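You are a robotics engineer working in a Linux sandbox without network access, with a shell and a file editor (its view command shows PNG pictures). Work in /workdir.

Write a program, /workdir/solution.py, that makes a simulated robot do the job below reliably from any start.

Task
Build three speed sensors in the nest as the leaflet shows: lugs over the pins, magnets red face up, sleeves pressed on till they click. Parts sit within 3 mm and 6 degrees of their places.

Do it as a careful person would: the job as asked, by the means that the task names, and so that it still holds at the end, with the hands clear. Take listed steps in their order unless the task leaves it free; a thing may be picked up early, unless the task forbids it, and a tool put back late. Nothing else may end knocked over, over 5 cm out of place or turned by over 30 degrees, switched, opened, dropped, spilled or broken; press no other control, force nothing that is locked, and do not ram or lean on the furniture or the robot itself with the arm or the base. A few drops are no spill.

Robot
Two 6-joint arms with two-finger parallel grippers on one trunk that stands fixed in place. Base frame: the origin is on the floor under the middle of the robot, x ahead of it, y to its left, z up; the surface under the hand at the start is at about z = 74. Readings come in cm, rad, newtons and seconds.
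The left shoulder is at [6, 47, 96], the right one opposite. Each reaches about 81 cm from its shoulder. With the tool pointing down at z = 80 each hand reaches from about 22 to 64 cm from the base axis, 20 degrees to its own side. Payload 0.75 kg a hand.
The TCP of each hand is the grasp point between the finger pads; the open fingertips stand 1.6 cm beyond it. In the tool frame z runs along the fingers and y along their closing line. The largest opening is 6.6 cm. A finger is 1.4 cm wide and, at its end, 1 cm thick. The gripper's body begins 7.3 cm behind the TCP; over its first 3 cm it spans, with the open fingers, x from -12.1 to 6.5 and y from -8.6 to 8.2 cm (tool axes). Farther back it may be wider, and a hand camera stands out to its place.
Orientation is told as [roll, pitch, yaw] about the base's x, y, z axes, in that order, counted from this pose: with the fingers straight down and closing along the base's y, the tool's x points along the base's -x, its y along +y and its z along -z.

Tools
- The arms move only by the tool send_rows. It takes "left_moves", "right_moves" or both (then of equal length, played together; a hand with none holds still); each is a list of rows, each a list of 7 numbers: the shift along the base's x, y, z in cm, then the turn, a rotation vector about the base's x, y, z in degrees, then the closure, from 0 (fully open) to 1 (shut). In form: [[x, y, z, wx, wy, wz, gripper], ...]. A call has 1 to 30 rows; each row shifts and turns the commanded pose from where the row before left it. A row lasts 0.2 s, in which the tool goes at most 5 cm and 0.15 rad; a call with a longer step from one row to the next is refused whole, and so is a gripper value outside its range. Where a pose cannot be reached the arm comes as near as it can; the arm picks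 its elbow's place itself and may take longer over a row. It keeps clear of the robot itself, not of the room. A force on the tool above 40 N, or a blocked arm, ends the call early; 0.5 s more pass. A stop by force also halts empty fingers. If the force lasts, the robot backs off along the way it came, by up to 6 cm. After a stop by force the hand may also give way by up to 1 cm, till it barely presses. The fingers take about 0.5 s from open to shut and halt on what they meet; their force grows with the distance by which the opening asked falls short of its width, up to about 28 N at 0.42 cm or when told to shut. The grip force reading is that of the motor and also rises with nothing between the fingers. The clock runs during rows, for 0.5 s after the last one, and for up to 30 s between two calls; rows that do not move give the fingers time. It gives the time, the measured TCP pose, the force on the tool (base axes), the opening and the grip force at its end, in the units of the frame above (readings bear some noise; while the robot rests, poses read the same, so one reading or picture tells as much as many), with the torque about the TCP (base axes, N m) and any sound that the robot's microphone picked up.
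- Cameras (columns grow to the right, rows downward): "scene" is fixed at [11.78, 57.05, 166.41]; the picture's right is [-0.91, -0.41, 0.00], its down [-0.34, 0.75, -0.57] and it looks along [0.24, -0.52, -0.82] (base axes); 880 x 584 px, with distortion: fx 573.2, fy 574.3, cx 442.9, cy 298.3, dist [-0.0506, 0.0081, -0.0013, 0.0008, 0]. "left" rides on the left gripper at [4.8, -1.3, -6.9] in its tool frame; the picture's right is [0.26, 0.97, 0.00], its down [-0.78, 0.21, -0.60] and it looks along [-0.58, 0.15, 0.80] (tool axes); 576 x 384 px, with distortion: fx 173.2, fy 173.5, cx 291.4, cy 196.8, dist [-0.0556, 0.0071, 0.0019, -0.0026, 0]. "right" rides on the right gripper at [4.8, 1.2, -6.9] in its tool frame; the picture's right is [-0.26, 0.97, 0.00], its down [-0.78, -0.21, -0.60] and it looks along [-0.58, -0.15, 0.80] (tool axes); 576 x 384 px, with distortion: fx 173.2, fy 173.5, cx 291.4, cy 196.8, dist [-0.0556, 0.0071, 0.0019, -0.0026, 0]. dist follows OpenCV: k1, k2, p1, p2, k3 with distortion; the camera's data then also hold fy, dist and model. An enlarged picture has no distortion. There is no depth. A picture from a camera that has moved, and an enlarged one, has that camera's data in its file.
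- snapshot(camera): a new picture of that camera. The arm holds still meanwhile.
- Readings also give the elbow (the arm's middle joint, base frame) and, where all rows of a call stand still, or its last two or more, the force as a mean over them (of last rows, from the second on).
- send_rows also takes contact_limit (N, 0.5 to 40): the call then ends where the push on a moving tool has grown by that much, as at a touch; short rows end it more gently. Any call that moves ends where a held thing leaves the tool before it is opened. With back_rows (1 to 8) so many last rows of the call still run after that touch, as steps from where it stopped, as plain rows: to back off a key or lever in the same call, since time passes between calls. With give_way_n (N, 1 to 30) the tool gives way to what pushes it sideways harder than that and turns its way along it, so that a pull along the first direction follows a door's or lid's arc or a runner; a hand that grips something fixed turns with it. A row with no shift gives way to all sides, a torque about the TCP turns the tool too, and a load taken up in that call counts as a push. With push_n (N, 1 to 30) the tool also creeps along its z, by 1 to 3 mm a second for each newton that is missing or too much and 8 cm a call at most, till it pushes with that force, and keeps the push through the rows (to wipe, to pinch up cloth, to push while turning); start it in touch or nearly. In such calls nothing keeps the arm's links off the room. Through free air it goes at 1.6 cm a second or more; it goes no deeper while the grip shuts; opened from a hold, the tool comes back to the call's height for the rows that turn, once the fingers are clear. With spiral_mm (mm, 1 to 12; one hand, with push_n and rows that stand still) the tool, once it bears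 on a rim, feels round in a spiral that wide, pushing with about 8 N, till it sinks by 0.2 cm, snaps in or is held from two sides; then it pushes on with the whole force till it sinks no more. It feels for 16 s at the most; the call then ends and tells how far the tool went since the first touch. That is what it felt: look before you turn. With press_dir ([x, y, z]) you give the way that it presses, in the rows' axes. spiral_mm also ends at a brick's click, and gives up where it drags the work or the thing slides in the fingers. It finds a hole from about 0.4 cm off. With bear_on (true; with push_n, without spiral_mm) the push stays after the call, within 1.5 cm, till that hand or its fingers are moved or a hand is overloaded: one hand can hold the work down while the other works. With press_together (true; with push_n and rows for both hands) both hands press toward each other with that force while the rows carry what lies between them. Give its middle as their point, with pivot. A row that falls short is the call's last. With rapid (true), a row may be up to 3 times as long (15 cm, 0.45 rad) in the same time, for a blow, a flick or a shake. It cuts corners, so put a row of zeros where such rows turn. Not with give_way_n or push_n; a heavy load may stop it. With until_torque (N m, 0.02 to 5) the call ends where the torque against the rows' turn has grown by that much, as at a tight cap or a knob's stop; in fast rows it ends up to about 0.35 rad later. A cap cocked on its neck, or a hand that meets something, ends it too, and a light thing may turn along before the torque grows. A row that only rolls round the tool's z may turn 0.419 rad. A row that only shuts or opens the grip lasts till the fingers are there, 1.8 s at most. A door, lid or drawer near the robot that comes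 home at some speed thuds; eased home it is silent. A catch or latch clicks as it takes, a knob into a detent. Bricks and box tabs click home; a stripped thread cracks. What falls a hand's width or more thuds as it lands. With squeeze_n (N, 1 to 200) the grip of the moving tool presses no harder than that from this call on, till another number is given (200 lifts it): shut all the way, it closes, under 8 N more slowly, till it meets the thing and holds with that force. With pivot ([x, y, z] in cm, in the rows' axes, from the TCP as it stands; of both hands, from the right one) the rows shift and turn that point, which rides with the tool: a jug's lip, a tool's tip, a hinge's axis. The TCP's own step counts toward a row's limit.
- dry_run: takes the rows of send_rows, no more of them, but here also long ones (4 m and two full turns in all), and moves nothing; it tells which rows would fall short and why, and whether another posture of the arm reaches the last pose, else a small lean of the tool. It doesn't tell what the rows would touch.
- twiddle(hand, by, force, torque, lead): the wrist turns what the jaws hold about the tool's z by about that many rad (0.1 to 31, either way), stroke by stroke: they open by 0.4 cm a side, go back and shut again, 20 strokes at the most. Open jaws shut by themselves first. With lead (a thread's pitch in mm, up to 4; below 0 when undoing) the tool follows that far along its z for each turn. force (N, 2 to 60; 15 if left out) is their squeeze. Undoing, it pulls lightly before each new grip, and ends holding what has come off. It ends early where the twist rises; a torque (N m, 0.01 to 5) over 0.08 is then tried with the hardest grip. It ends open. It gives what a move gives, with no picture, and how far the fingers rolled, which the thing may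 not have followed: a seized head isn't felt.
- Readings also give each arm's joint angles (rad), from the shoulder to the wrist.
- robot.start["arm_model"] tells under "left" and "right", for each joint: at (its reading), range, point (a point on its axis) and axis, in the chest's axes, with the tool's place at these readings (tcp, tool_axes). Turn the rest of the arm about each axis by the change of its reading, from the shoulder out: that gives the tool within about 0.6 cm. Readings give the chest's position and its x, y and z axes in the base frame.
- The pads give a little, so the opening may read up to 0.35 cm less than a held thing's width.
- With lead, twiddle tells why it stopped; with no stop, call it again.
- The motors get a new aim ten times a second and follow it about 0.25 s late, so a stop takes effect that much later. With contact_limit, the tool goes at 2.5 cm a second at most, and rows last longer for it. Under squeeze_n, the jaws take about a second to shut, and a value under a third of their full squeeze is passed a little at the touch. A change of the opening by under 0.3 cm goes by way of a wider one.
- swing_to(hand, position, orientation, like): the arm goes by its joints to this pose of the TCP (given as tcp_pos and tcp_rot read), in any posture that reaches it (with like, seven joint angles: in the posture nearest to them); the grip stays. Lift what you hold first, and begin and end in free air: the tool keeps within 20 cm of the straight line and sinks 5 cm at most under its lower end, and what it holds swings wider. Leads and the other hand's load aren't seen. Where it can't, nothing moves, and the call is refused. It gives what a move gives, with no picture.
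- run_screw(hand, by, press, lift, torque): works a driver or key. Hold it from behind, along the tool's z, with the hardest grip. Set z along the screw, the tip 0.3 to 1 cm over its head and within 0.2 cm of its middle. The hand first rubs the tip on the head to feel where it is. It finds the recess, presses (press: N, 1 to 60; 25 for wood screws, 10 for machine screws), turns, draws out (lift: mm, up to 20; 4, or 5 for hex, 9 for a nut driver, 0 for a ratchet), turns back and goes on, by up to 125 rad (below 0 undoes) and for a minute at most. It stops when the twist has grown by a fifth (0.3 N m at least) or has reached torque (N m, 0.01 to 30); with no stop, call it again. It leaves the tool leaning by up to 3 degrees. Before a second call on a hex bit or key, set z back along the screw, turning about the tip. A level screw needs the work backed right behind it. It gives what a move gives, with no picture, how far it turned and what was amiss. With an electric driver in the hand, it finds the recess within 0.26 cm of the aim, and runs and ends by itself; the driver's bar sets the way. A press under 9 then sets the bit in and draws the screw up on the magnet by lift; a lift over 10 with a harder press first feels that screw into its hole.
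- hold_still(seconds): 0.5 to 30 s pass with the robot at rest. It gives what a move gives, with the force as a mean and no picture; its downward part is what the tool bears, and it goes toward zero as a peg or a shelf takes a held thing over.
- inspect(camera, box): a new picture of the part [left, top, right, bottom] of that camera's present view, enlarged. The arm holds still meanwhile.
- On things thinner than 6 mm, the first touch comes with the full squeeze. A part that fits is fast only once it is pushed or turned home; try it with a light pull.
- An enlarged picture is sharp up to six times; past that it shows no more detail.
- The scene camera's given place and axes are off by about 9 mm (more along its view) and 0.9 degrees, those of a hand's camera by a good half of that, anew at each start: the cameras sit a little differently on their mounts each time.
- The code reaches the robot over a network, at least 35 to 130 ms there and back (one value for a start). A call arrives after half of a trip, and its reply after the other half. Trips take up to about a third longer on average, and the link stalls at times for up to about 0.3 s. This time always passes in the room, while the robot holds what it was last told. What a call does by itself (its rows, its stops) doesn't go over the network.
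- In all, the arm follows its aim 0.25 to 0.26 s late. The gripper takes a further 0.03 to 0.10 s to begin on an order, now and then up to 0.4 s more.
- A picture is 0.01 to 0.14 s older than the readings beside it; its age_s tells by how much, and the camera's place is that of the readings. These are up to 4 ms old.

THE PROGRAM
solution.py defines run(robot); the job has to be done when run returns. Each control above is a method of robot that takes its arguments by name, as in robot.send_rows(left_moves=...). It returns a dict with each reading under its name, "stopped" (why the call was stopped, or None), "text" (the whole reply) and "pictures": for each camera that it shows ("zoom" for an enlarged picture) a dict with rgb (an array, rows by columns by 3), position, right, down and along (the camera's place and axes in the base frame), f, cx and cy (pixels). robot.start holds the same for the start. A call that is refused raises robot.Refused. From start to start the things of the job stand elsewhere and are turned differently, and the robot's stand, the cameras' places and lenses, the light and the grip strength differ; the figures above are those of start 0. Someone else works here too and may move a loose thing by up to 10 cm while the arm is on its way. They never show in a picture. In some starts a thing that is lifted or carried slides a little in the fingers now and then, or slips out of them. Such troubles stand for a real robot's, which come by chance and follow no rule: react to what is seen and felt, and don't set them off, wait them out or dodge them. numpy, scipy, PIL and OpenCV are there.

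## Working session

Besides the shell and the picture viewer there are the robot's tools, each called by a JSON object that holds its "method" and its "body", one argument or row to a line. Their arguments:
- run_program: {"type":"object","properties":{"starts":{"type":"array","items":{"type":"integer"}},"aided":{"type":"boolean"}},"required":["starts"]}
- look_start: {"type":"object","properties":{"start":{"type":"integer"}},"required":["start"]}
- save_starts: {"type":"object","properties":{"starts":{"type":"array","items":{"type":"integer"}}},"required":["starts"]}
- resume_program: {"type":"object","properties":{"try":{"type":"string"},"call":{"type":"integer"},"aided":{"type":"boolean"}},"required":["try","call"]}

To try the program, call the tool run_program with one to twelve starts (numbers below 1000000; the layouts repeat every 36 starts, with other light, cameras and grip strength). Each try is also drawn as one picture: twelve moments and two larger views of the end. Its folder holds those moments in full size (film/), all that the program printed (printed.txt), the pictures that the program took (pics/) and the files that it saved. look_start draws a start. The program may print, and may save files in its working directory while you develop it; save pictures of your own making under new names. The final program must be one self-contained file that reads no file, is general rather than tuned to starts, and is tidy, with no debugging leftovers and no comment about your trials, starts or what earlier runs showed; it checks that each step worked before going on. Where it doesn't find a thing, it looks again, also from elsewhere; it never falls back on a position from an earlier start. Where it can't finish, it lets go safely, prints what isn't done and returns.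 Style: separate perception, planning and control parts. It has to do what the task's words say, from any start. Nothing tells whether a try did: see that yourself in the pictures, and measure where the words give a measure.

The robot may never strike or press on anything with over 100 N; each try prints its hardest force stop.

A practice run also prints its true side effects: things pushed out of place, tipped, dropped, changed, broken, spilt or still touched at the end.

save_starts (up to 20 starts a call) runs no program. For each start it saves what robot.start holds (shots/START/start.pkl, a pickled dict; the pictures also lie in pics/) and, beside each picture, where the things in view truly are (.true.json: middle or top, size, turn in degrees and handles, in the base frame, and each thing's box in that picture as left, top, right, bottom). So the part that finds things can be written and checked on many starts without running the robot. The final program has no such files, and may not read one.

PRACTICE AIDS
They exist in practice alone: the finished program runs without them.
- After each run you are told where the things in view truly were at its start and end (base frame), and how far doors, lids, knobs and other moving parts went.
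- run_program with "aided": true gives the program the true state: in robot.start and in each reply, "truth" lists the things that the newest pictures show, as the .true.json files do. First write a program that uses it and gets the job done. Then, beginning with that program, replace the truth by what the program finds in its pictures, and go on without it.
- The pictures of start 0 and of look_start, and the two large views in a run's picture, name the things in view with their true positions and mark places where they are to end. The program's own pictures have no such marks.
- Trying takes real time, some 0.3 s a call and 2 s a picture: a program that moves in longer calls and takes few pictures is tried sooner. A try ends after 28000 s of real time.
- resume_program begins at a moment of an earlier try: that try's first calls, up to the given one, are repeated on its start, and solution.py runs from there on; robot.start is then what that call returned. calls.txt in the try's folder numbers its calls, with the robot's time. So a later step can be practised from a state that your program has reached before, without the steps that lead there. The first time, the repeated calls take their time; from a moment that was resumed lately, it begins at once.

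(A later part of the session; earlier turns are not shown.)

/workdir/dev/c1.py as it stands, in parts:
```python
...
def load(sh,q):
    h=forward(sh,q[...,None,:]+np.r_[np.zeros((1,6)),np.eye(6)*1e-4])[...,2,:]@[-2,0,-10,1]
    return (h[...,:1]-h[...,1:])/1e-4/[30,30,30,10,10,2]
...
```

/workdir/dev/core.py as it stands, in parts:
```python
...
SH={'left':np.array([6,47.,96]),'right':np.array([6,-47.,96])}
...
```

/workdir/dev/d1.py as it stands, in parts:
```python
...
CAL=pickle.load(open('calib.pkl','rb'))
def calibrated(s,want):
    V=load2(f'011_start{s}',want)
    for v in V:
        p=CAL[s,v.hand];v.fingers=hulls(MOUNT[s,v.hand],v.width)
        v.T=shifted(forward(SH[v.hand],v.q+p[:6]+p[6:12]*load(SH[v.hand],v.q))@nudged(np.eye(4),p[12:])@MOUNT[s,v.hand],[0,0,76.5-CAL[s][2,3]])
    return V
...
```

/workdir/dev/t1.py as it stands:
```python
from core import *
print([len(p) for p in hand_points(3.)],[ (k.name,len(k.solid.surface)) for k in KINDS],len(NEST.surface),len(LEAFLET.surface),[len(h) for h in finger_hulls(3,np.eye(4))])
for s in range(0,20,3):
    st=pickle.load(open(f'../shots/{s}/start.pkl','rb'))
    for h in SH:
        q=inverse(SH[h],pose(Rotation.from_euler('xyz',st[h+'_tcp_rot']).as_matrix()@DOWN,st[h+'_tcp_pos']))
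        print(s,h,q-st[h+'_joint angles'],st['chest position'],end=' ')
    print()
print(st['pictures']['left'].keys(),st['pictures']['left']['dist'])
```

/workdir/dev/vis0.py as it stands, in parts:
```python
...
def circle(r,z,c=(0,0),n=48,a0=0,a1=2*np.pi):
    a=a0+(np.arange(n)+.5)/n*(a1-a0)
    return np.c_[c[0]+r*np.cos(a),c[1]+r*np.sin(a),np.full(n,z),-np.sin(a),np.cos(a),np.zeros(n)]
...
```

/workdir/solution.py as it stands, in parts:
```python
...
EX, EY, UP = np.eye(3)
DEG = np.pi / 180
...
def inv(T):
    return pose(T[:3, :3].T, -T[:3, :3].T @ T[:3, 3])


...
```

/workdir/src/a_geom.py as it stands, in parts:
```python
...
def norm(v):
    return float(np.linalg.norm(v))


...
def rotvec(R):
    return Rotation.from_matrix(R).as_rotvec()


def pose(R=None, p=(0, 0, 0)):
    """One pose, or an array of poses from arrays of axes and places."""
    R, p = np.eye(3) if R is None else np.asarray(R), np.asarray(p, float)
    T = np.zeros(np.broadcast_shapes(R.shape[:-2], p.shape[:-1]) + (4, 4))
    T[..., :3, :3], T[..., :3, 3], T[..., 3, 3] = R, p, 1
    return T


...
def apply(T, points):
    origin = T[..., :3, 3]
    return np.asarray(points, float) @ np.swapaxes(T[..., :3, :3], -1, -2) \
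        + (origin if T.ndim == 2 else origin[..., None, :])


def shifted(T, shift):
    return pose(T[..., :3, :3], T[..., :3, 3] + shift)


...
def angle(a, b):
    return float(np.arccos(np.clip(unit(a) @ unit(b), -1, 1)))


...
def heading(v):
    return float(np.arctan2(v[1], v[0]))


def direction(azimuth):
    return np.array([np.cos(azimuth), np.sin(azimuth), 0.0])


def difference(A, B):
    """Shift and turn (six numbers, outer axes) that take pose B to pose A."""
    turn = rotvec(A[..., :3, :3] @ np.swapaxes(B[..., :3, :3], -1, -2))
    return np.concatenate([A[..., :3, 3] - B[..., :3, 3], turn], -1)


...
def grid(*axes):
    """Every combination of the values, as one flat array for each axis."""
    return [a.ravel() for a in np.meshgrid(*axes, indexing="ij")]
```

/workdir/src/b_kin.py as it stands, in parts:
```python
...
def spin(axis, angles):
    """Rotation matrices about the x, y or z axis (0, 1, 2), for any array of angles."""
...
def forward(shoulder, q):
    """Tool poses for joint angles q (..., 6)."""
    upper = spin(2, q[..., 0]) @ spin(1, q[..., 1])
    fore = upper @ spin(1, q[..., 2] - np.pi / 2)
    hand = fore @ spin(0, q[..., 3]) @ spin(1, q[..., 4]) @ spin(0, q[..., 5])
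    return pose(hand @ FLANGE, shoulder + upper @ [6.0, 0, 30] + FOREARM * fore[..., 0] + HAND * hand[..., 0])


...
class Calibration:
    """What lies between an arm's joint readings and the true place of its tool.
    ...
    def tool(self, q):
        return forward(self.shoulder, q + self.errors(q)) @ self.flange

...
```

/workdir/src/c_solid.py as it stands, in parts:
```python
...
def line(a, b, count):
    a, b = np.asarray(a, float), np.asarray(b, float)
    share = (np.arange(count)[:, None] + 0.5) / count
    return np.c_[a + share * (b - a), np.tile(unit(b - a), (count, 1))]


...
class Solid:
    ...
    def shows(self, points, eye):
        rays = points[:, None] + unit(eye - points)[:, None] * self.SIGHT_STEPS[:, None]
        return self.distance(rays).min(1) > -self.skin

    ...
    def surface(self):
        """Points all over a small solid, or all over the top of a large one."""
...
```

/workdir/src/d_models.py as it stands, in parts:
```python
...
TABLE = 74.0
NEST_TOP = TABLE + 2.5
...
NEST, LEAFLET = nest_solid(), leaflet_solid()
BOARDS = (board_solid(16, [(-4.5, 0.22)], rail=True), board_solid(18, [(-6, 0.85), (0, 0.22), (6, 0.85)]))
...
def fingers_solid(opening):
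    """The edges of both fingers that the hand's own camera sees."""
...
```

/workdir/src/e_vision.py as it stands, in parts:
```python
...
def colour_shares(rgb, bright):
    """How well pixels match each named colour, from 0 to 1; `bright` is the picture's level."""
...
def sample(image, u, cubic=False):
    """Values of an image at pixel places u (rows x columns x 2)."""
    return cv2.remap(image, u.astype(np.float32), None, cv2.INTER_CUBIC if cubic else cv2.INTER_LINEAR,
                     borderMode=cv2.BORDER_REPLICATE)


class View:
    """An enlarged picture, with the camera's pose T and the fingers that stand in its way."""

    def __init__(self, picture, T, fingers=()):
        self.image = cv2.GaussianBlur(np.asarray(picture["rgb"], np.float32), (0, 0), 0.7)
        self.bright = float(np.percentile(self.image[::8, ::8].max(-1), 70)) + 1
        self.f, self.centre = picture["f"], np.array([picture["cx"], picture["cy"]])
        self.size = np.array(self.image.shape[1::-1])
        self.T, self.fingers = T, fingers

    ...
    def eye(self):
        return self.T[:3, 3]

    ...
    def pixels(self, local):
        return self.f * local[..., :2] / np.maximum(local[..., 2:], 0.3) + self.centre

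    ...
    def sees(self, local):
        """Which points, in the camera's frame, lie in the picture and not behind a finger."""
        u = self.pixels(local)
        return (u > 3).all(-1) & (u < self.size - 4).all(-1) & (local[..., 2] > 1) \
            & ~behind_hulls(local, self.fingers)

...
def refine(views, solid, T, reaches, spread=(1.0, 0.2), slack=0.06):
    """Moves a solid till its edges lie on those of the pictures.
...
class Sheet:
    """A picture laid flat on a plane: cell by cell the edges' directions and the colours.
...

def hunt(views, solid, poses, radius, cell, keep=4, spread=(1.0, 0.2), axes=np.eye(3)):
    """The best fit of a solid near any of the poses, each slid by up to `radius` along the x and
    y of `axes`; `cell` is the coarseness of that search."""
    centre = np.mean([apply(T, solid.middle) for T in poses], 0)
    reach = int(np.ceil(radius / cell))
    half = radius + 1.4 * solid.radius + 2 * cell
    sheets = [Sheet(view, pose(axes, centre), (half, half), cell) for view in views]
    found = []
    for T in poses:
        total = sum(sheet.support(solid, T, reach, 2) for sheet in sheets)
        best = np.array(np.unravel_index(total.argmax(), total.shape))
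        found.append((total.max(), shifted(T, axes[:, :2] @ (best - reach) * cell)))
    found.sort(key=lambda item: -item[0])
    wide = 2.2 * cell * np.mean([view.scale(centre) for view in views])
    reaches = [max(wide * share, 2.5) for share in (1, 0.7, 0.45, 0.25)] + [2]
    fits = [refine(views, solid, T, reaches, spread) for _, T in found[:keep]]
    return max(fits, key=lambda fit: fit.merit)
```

```bash
cd /workdir/dev; sed -i "s/q-st\[h+'_joint angles'\]/q-np.delete(st[h+'_joint angles'],2)/" t1.py; python3 t1.py; grep -m3 -h -i "sound\|stopped" ../runs/0{09,10}*/printed.txt ../runs/0{09,10}*/calls.txt | head; head -c 600 ../runs/010_start0/calls.txt
```

```text
[44, 88, 106] [('head', 13824), ('ring', 2808), ('magnet', 1832), ('coil', 2216), ('sleeve', 5960)] 20776 67041 [6, 6]
0 left [-1.895 -0.003  0.002  0.    -0.    -1.889] [0.0, 0.02, 95.99] 0 right [ 0.    -0.001  0.001 -0.     0.001  0.001] [0.0, 0.02, 95.99] 
3 left [-1.383 -0.003  0.001 -0.    -0.001 -1.38 ] [-0.0, 0.01, 96.0] 3 right [-0.001 -0.001  0.     0.001  0.001  0.001] [-0.0, 0.01, 96.0] 
6 left [-1.778 -0.003  0.003  0.001 -0.002 -1.777] [-0.01, 0.01, 96.02] 6 right [-0.    -0.002  0.002 -0.    -0.001 -0.   ] [-0.01, 0.01, 96.02] 
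9 left [-1.818 -0.002  0.001  0.     0.    -1.817] [-0.03, -0.01, 96.01] 9 right [ 0.001 -0.001 -0.    -0.001 -0.     0.001] [-0.03, -0.01, 96.01] 
12 left [-1.889 -0.001  0.001 -0.002  0.001 -1.887] [-0.01, 0.0, 96.01] 12 right [-0.    -0.001 -0.    -0.     0.001 -0.   ] [-0.01, 0.0, 96.01] 
15 left [-1.92  -0.002  0.003 -0.001 -0.001 -1.92 ] [-0.01, 0.01, 96.01] 15 right [-0.     0.     0.    -0.     0.001 -0.001] [-0.01, 0.01, 96.01] 
18 left [-1.79  -0.002  0.002  0.     0.    -1.785] [0.01, -0.01, 96.01] 18 right [-0.001 -0.001  0.002 -0.001 -0.     0.001] [0.01, -0.01, 96.01] 
dict_keys(['position', 'right', 'down', 'along', 'f', 'cx', 'cy', 'fy', 'dist', 'model', 'age_s', 'rgb']) [-0.056  0.007  0.002 -0.003  0.   ]
1 2.2 s send_rows
2 3.0 s send_rows
3 3.8 s send_rows
4 4.6 s send_rows
5 5.5 s send_rows
6 6.3 s send_rows
7 7.1 s send_rows
8 7.9 s send_rows
9 9.0 s hold_still
10 10.1 s hold_still
11 11.2 s hold_still
12 12.3 s hold_still
13 14.9 s send_rows
14 17.5 s send_rows
15 20.1 s send_rows
16 22.8 s send_rows
17 23.6 s send_rows
18 24.4 s send_rows
19 25.2 s send_rows
20 26.0 s send_rows
21 26.8 s send_rows
22 27.6 s send_rows
23 28.4 s send_rows
24 31.1 s send_rows
25 33.7 s send_rows
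26 36.3 s send_rows
27 38.9 s send_rows
28 41.5 s send_rows
29 44.1 s send_rows
30 45.0 s send_rows
31 45.8 s send
```

```bash
cd /workdir; cat > src/f_perception.py <<'E'


# ======================================================================================
# PERCEPTION: the robot's own errors, the fixtures and the parts
# ======================================================================================

@dataclass(eq=False)
class Thing:
    """Something that stands on the bench; parts have a kind."""
    solid: Solid
    T: np.ndarray
    kind: Kind = None

    @property
    def middle(self):
        return apply(self.T, self.solid.middle)


def fit_mount(picture, opening, mount):
    """The camera's true place on the hand, from a picture of the fingers; None if in doubt."""
    poses = [shifted(inv(mount), dz * UP) for dz in np.arange(-1.2, 1.3, 0.3)]
    view, fingers = View(picture, np.eye(4)), fingers_solid(opening)
    fits = [hunt([view], fingers, [T], 1.2, 0.1, 1, (1.0, 0.012)) for T in poses]
    best = max(fits, key=lambda fit: fit.edges)
    best = refine([view], fingers, best.T, (6, 4, 3, 2), (1.0, 0.012))
    return inv(best.T) if best.edges > 0.7 else None


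def fit_nest(view, guess, radius):
    """The nest in one picture, near a guess; None if in doubt."""
    turns, lifts = grid(np.arange(-9, 10, 3) * DEG, (-1.5, 0, 1.5)) if radius > 3 else (np.zeros(1), np.zeros(1))
    poses = pose(spin(2, turns) @ guess[:3, :3], guess[:3, 3] + lifts[:, None] * UP)
    fit = hunt([view], NEST, poses, radius, 0.4, 3, (2, 0.1))
    return fit.T if fit.edges > 0.62 and fit.count > 170 else None


def fit_calibrations(sightings):
    """The calibrations and the level nest that best explain the sightings.

    sightings: for each side, a list of (joint readings, the nest in the tool's frame).
    """
    sides = [side for side in sightings if sightings[side]]
    data = [[np.array(column) for column in zip(*sightings[side])] for side in sides]
    first = forward(SHOULDERS[sides[0]], data[0][0][0]) @ data[0][1][0]

    def unpack(x):
        nest = pose(spin(2, 0.05 * x[2]), [*(first[:2, 3] + 5 * x[:2]), NEST_TOP])
        return nest, [Calibration(SHOULDERS[side], values)
                      for side, values in zip(sides, x[3:].reshape(len(sides), -1))]

    def misfits(x):
        nest, calibrations = unpack(x)
        gaps = [difference(c.tool(q) @ seen, nest) for c, (q, seen) in zip(calibrations, data)]
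        return np.r_[(np.vstack(gaps) / [0.07, 0.07, 0.07, 0.003, 0.003, 0.002]).ravel(), x]

    x = least_squares(misfits, np.zeros(3 + len(sides) * len(Calibration.USUAL)), max_nfev=5).x
    nest, calibrations = unpack(least_squares(misfits, x, loss="soft_l1", f_scale=2, max_nfev=5).x)
    return nest, dict(zip(sides, calibrations))


def fit_leaflet(views):
    """The leaflet, by its pale sheet and the blue table round its foot; None if in doubt."""
    x, y, turn = grid(np.arange(50, 82, 1.0), np.arange(-24, 25, 1.5), np.arange(-24, 25, 3) * DEG)
    poses = pose(spin(2, turn), np.c_[x, y, np.full(len(x), TABLE)]).astype(np.float32)
    score = np.zeros(len(poses))
    for view in views:
        small = cv2.resize(view.image, None, fx=0.25, fy=0.25, interpolation=cv2.INTER_AREA)
        shares = colour_shares(small, view.bright)
        paper = (shares["pale"] - shares["blue"]).astype(np.float32)
        for name, sign in (("pale", 1), ("blue", -1)):
            local = view.local(apply(poses, LEAFLET.marks[name][::2]))
            u = view.pixels(local)
            shown = (u > 0).all(-1) & (u < view.size).all(-1) & (local[..., 2] > 1)
            score += sign * (sample(paper, (u - 1.5) / 4) * shown).sum(1)
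    fit = refine(views, LEAFLET, poses[score.argmax()].astype(float), (24, 16, 10, 6, 4, 3),
                 (2, 2, 0.3, 0.005, 0.02, 0.08), 0.3)
    return fit.T if fit.colour > 0.7 and fit.count > 30 else None


class Mosaic:
    """Pictures of the table, laid side by side on one grid."""
    CELL, CORNER, SHAPE, SPAN = 0.4, np.array([-12.0, -96.0]), (290, 480), 60

    def __init__(self, views):
        self.views, self.tiles = views, []
        for view in views:
            middle = np.round((view.target[:2] - self.CORNER) / self.CELL).astype(int)
            middle = np.clip(middle, self.SPAN, np.array(self.SHAPE) - self.SPAN - 1)
            plane = pose(None, [*self.place(middle)[:2], TABLE + 0.6])
            window = tuple(slice(m - self.SPAN, m + self.SPAN + 1) for m in middle)
            self.tiles.append((Sheet(view, plane, [(self.SPAN - 0.5) * self.CELL] * 2, self.CELL), window))

    def place(self, cell):
        xy = self.CORNER + self.CELL * np.asarray(cell)
        return np.concatenate([xy, np.full(xy.shape[:-1] + (1,), TABLE)], -1)

    def merged(self, layer):
        """The greatest value, cell by cell, that `layer` gives for any sheet."""
        total = np.zeros(self.SHAPE, np.float32)
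        for sheet, window in self.tiles:
            total[window] = np.maximum(total[window], layer(sheet) * sheet.valid)
        return total

    def mean(self, layer, size):
        return cv2.blur(layer, (round(size / self.CELL) | 1,) * 2)

    def shadow(self, sheet, thing, whole, margin):
        """1 where a thing, or only its edges, cannot be what a sheet shows."""
        points = apply(thing.T, thing.solid.creases[:, :3])
        if thing.kind is None:
            points = np.vstack([points, apply(thing.T, thing.solid.surface[::200]) if whole else points])
            points = np.vstack([np.maximum(points - drop * UP, [-np.inf, -np.inf, TABLE]) for drop in (0, 0.8, 1.7, 2.5)])
        cells = np.round(sheet.cells(points) + sheet.middle).astype(np.int32)[:, ::-1]
        covered = np.zeros(sheet.valid.shape, np.uint8)
        if whole:
            cv2.fillConvexPoly(covered, cv2.convexHull(np.ascontiguousarray(cells)), 1)
        else:
            cells = cells[((cells >= 0) & (cells < len(covered))).all(1)]
            covered[cells[:, 1], cells[:, 0]] = 1
        return 1 - cv2.dilate(covered, disc(round(margin / self.CELL))).astype(np.float32)

    def outside(self, sheet, things, whole=True, margin=0.8):
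        return np.prod([self.shadow(sheet, thing, whole, margin) for thing in things], 0)

    def table(self):
        """The bare table, and the whole table top."""
        bare = (self.merged(lambda sheet: sheet.colours["blue"]) > 0.6).astype(np.uint8)
        count, labels, stats, middles = cv2.connectedComponentsWithStats(cv2.erode(bare, disc(1)))
        pieces = [k for k in range(1, count) if stats[k, 4] > 300 and abs(self.place(middles[k][::-1])[1]) < 52]
        top = np.zeros(self.SHAPE, np.uint8)
        if pieces:
            cv2.fillConvexPoly(top, cv2.convexHull(cv2.findNonZero(np.isin(labels, pieces).astype(np.uint8))), 1)
        return bare * top, top

    def boards(self, known):
        """The kit boards: pale plates that are none of the known things."""
        pale = self.merged(lambda sheet: sheet.colours["pale"] * self.outside(sheet, known)) * self.table()[1]
        found, missing = [], list(BOARDS)
        for _ in range(4):
            plates = self.mean(pale, 15)
            cell = np.unravel_index(plates.argmax(), self.SHAPE)
            if not missing or plates[cell] < 0.4:
                break
            place = self.place(cell)
            views = sorted(self.views, key=lambda view: norm(view.target - place))[:3]
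            poses = pose(spin(2, np.arange(-28, 29, 4) * DEG), place)
            fits = {solid: hunt(views, solid, poses, 4, 0.4, 2, (2, 2, 0.2, 0.01, 0.01, 0.1), slack=0.15) for solid in missing}
            solid = max(fits, key=lambda s: fits[s].merit)
            if fits[solid].merit > 0.4:
                found.append(Thing(solid, fits[solid].T))
                missing.remove(solid)
            cv2.circle(pale, (int(cell[1]), int(cell[0])), round(10 / self.CELL), 0, -1)
        return found

    def oddities(self, plates, solids, top):
        """How strongly each cell hints at something unknown, given the plates on which parts may
        lie and the other known things."""
        def hint(sheet):
            colours, off_edges = sheet.colours, self.outside(sheet, plates, False, 1.2)
            off_plates = self.outside(sheet, plates)
            coloured = colours["red"] + colours["green"] + colours["copper"]
            found = off_edges * (np.abs(sheet.field) + colours["dark"]) + off_plates * (1 - colours["blue"]) + 3 * coloured
            return self.mean((found * self.outside(sheet, solids) * sheet.valid * top[window]).astype(np.float32), 2.4)

        total = np.zeros(self.SHAPE, np.float32)
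        for sheet, window in self.tiles:
            total[window] = np.maximum(total[window], hint(sheet))
        return total


def disc(radius):
    return cv2.getStructuringElement(cv2.MORPH_ELLIPSE, (2 * radius + 1,) * 2)
E
python3 - <<'E'
s=open('/workdir/src/e_vision.py').read()
s=s.replace("spread=(1.0, 0.2), axes=np.eye(3)):","spread=(1.0, 0.2), axes=np.eye(3), slack=0.06):").replace("refine(views, solid, T, reaches, spread) for","refine(views, solid, T, reaches, spread, slack) for")
s=s.replace("def __init__(self, picture, T, fingers=()):","def __init__(self, picture, T, fingers=(), target=None):").replace("self.T, self.fingers = T, fingers","self.T, self.fingers, self.target = T, fingers, target")
open('/workdir/src/e_vision.py','w').write(s)
E
cd dev; cat > s1.py <<'E'
from d1 import *
exec(open('../src/c_solid.py').read());exec(open('../src/d_models.py').read())
def truth(s):
    log=pickle.load(open(f'/workdir/runs/011_start{s}/log.pkl','rb'));o=[]
    for k,c,d in log:
        T=d.get('truth') or [];T=T if isinstance(T,list) else T['things']
        o+=[t for t in T if all(norm(np.array(t['centre'])-u['centre'])>.5 for u in o)]
    return o
ims=[]
for s in (4,19,10,18,14,7):
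    V=calibrated(s,lambda t:t=='survey');tr=truth(s)
    for v in V:
        r=v.T[:3,:3]@np.r_[(v.size/2-v.centre)/v.f,1];v.target=v.eye+r*(74-v.eye[2])/r[2]
    t0=time.time();L=fit_leaflet([v for v in V if v.target[0]>56 and abs(v.target[1])<36]);t1=time.time()
    t=[t for t in tr if t['name']=='leaflet'][0];a=(t['yaw']+90)*DEG
    print(s,'leaf',None if L is None else (L[:3,3],rotvec(L[:3,:3])/DEG),np.array(t['centre'])-9.65*direction(a),t['yaw']+90,round(t1-t0,1))
    known=[Thing(NEST,shifted(CAL[s],[0,0,76.5-CAL[s][2,3]])),Thing(LEAFLET,L)]
    M=Mosaic(V);t2=time.time();B=M.boards(known);t3=time.time();print('  boards',[(BOARDS.index(b.solid),b.T[:3,3].round(1),round(heading(b.T[:3,0])/DEG,1)) for b in B],[(t['centre'][:2],t['yaw']+90) for t in tr if 'board' in t['name']],round(t2-t1,1),round(t3-t2,1))
    bare,top=M.table();O=M.oddities([known[0]]+B,[known[1]],top);t4=time.time()
    im=np.dstack([(O*200).clip(0,255),top*60+M.merged(lambda s:1)*40,bare*90]).astype(np.uint8);P=np.array([t['centre'][:2] for t in tr if any(k in t['name'] for k in('sensor','ring','copper'))]);N=[t['name'].split()[1][:3] for t in tr if any(k in t['name'] for k in('sensor','ring','copper'))]
    out=[]
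    for k in range(24):
        c=np.unravel_index(O.argmax(),O.shape);p=M.place(c);d=np.linalg.norm(P-p[:2],axis=1);out.append(f'{O[c]:.2f}'+(f'{N[d.argmin()]}{d.min():.1f}' if d.min()<4 else '-'));cv2.circle(O,(int(c[1]),int(c[0])),8,0,-1)
    print('  ',round(t4-t3,1),len(P),' '.join(out))
    im=cv2.resize(im,None,fx=2,fy=2)
    for p in P: cv2.circle(im,tuple(((p-M.CORNER)/.4*2).astype(int)[::-1].tolist()),10,(255,255,255))
    ims.append(im[130:500,130:830])
sheet(ims,2)
E
python3 s1.py
```

```text
4 leaf (array([63.899, -5.804, 74.587]), array([-0.188,  1.435,  3.344])) [63.063 -5.705 87.3  ] 3.0 1.4Traceback (most recent call last):
  File "/workdir/dev/s1.py", line 18, in <module>
    M=Mosaic(V);t2=time.time();B=M.boards(known);t3=time.time();print('  boards',[(BOARDS.index(b.solid),b.T[:3,3].round(1),round(heading(b.T[:3,0])/DEG,1)) for b in B],[(t['centre'][:2],t['yaw']+90) for t in tr if 'board' in t['name']],round(t2-t1,1),round(t3-t2,1))
                                                                                   ~~~~~~~~~~~~^^^^^^^^^
ValueError: tuple.index(x): x not in tuple
```

View /tmp/m.png

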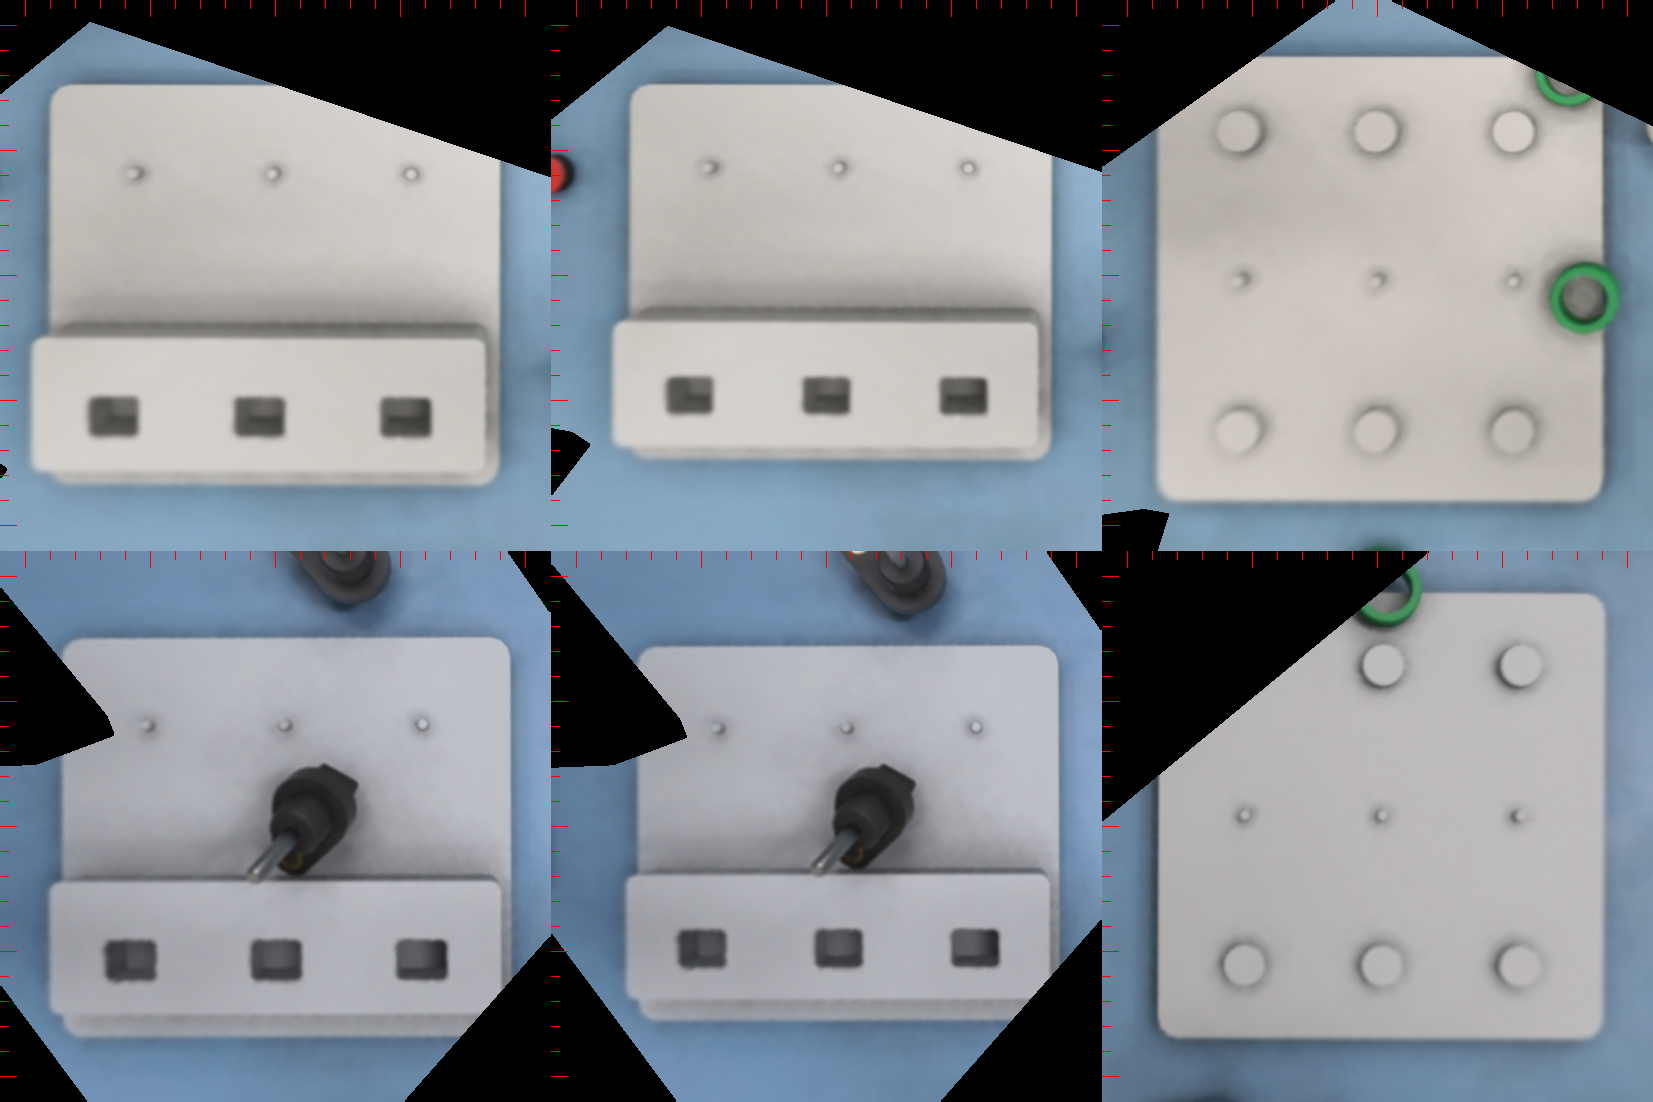

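```bash
cd /workdir/dev; export OMP_NUM_THREADS=1; sed -i '2s/.*/from core import */' s1.py; python3 s1.py
```

```text
4 leaf (array([63.899, -5.804, 74.587]), array([-0.188,  1.435,  3.344])) [63.063 -5.705 87.3  ] 3.0 1.2
  boards [(1, array([ 44.7, -35.6,  74.1]), -0.1), (0, array([44.4, 19.5, 73.9]), -0.2)] [([44.5, -35.5], 0.0), ([44.5, 19.5], 0.0)] 0.6 0.8
   0.1 16 3.12rin0.2 2.40hea1.1 2.36hea1.9 2.34hea1.7 2.04mag0.7 2.03mag0.1 1.86mag0.2 1.54rin0.5 1.46coi0.5 1.41coi0.6 1.35- 1.29rin0.3 1.25hea3.6 1.21hea1.5 1.19sle4.0 1.14sle1.6 1.13sle1.1 1.13sle1.3 1.06sle2.8 1.02coi0.6 0.87- 0.86hea2.4 0.84- 0.78hea2.4
19 leaf (array([65.458, -1.804, 74.001]), array([-0.004,  2.322, -2.885])) [64.474 -3.227 87.3  ] -4.0 1.2
  boards [(1, array([ 40.6, -34.6,  74. ]), -1.8), (0, array([36.8, 19.8, 73.9]), 1.6)] [([39.8, -35.1], -3.0), ([37.8, 19.2], 1.0)] 0.6 0.7
   0.1 15 3.33rin1.1 3.29rin0.5 2.86rin0.7 2.51hea2.0 2.46hea0.7 2.09mag1.1 2.03sle1.1 1.94mag1.0 1.83sle1.5 1.67hea1.6 1.58- 1.53- 1.51- 1.49- 1.47coi0.6 1.42coi1.2 1.37- 1.36hea2.9 1.29coi0.5 1.29mag1.1 1.27hea0.4 1.26- 1.19sle2.6 1.10hea3.5
10 leaf (array([61.237, -7.847, 73.981]), array([0.292, 3.17 , 4.877])) [60.787 -6.941 87.3  ] 5.0 0.9
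  boards [(1, array([ 39.6, -40.4,  74.3]), -0.2), (0, array([39.9, 11.8, 74. ]), -12.5)] [([40.4, 11.9], -13.0), ([39.5, -40.5], 0.0)] 0.6 0.7
   0.1 15 2.47rin0.2 2.37hea1.8 2.21hea1.2 2.19rin0.5 2.17hea1.0 2.12hea1.7 1.94rin0.7 1.89mag0.1 1.88mag0.2 1.67- 1.58- 1.53- 1.43- 1.40- 1.36- 1.34- 1.32- 1.26- 1.24- 1.20- 1.12mag0.3 1.10- 1.08- 1.08-
18 leaf (array([66.748,  9.3  , 74.231]), array([ -0.145,   1.358, -12.829])) [66.961  9.106 87.3  ] -12.0 0.8
  boards [(1, array([ 44. , -30.4,  74.1]), -0.2), (0, array([41.7, 24.3, 74. ]), -5.3)] [([43.0, 24.0], -5.0), ([44.5, -30.5], 0.0)] 0.6 0.7
   0.1 15 3.13rin0.2 2.40hea0.3 2.33hea0.3 2.31rin0.5 2.25hea0.7 2.01mag0.6 1.99mag0.3 1.74coi1.7 1.53mag0.5 1.39coi0.4 1.22hea3.0 1.21sle0.5 1.19sle2.3 1.16- 1.16rin0.6 1.11sle1.9 1.06coi0.1 1.03sle3.0 0.72hea2.9 0.68- 0.67- 0.65- 0.64hea3.3 0.64-
14 leaf (array([69.947, -7.418, 74.406]), array([-0.398,  1.604, -8.814])) [69.169 -8.59  87.3  ] -9.0 0.8
  boards [(1, array([ 45.7, -38.9,  74. ]), 0.1), (0, array([44.3, 14.7, 73.7]), 1.0)] [([44.9, -39.3], -1.0), ([44.5, 14.5], 0.0)] 0.6 0.7
   0.1 15 3.12rin1.0 3.03rin1.2 2.87rin0.8 2.49hea1.0 2.45hea1.6 2.23mag1.4 2.03mag0.3 1.94mag0.6 1.81hea2.2 1.64coi0.9 1.42coi0.9 1.38sle0.9 1.31sle1.9 1.25coi0.9 1.17hea1.9 1.08sle2.4 0.91sle1.4 0.77- 0.75hea2.3 0.71sle1.1 0.69- 0.69- 0.63- 0.63-
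7 leaf (array([67.495,  9.749, 74.392]), array([  0.118,   2.613, -11.097])) [66.761  9.406 87.3  ] -12.0 0.8
  boards [(1, array([ 45.3, -30.3,  74.1]), 0.4), (0, array([44.5, 24.9, 73.9]), 0.1)] [([44.5, 24.5], 0.0), ([44.5, -30.5], 0.0)] 0.6 0.7
   0.1 16 2.51rin0.8 2.31hea1.7 2.24rin0.7 2.20hea0.6 2.08mag1.1 1.92mag0.6 1.83rin1.0 1.79mag0.7 1.73coi0.9 1.54hea0.9 1.31coi1.2 1.25coi0.9 1.02sle1.6 0.98sle1.4 0.98- 0.94- 0.84hea2.5 0.83sle2.8 0.83hea2.7 0.79- 0.76- 0.74- 0.74hea1.8 0.73-
```

View /tmp/m.png

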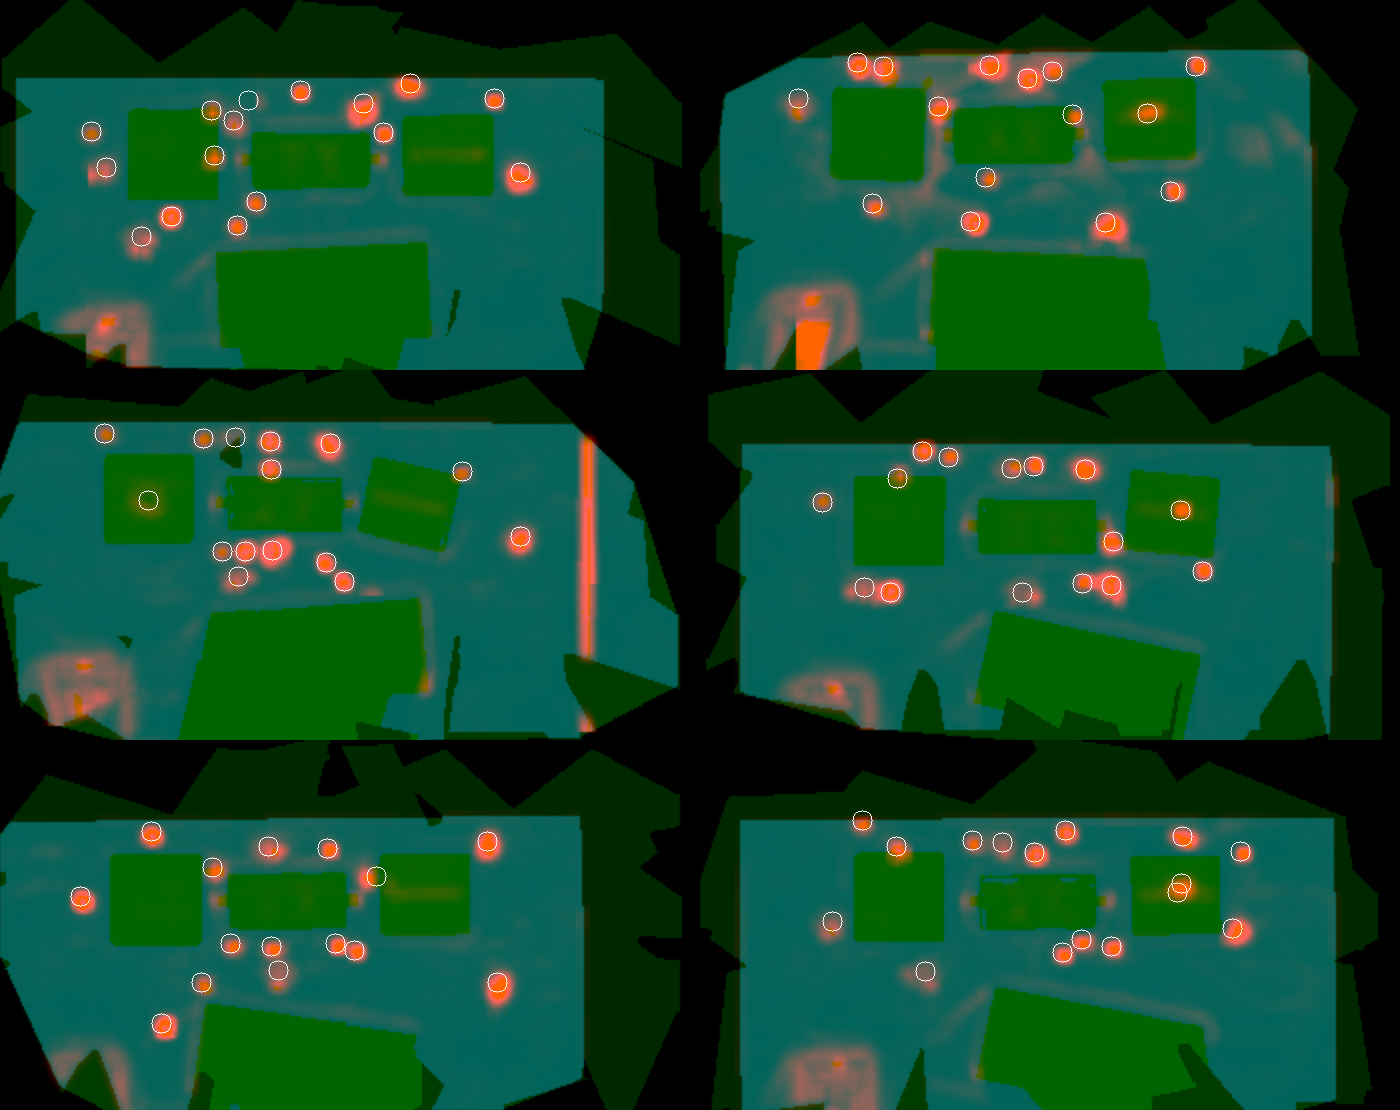

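```bash
cd /workdir/dev; export OMP_NUM_THREADS=1; cat > s2.py <<'E'
from d1 import *
from core import *
ims=[]
for s in (4,19,10,18,14,7):
    V=calibrated(s,lambda t:t in('survey','finger','nest'));N=shifted(CAL[s],[0,0,76.5-CAL[s][2,3]])
    for h in SH:
        o=[]
        for v in V:
            if v.hand!=h or v.tag=='nest':continue
            L=np.log(v.image[::4,::4].reshape(-1,3)+8);L=L[L.max(1)>np.log(v.bright*.6)];br=L[:,2]-L[:,0];m=br>=np.percentile(br,50);m&=br<=np.percentile(br,85)
            o.append([np.median(L[m,0]-L[m,1]),np.median(L[m,1]-L[m,2]),v.bright])
        o=np.array(o);print(s,h,'finger',o[0].round(2),'survey med',np.median(o[5:],0).round(2),'sd',o[5:].std(0).round(2))
    if s in(4,14):
        for y in(13,-13):
            c=apply(N,[-.8,y,-2.2]);v=min([v for v in V if v.tag=='nest' and v.sees(v.local(c+[[0,y/5,0],[2,0,0],[-2,0,0]])).all()],key=lambda v:angle(v.eye-c,[0,y/40,1]))
            im=Sheet(v,pose(N[:3,:3],c),(4,4),.02).rgb.clip(0,255).astype(np.uint8).copy()
            for k in range(-4,5):
                u=int(200+k*50);cv2.line(im,(u,0),(u,8 if k else 16),(255,0,0));cv2.line(im,(0,u),(8 if k else 16,u),(255,0,0))
            ims.append(im)
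sheet(ims,4)
E
python3 s2.py
```

```text
4 left finger [ -0.2   -0.14 218.38] survey med [ -0.19  -0.13 214.23] sd [ 0.01  0.01 11.37]
4 right finger [ -0.2   -0.13 175.52] survey med [ -0.17  -0.12 174.61] sd [ 0.02  0.01 12.62]
19 left finger [ -0.17  -0.09 187.88] survey med [ -0.16  -0.08 189.05] sd [ 0.    0.   13.37]
19 right finger [ -0.17  -0.07 162.97] survey med [ -0.15  -0.06 174.7 ] sd [ 0.02  0.01 23.08]
10 left finger [ -0.24  -0.2  195.31] survey med [ -0.23  -0.19 204.65] sd [0.01 0.01 8.35]
10 right finger [ -0.23  -0.18 173.64] survey med [ -0.2   -0.17 183.95] sd [ 0.02  0.01 14.96]
18 left finger [ -0.21  -0.16 179.95] survey med [ -0.2   -0.15 180.64] sd [ 0.02  0.01 11.76]
18 right finger [ -0.22  -0.18 142.03] survey med [ -0.19  -0.16 155.56] sd [ 0.02  0.01 10.29]
14 left finger [ -0.2   -0.1  190.76] survey med [ -0.19  -0.09 207.47] sd [ 0.02  0.   12.56]
14 right finger [ -0.2   -0.12 195.52] survey med [ -0.18  -0.11 196.91] sd [ 0.02  0.01 16.02]
7 left finger [ -0.24  -0.2  215.86] survey med [ -0.23  -0.19 207.89] sd [ 0.01  0.   17.74]
7 right finger [ -0.27  -0.19 155.33] survey med [ -0.26  -0.18 167.35] sd [0.01 0.01 9.76]
```

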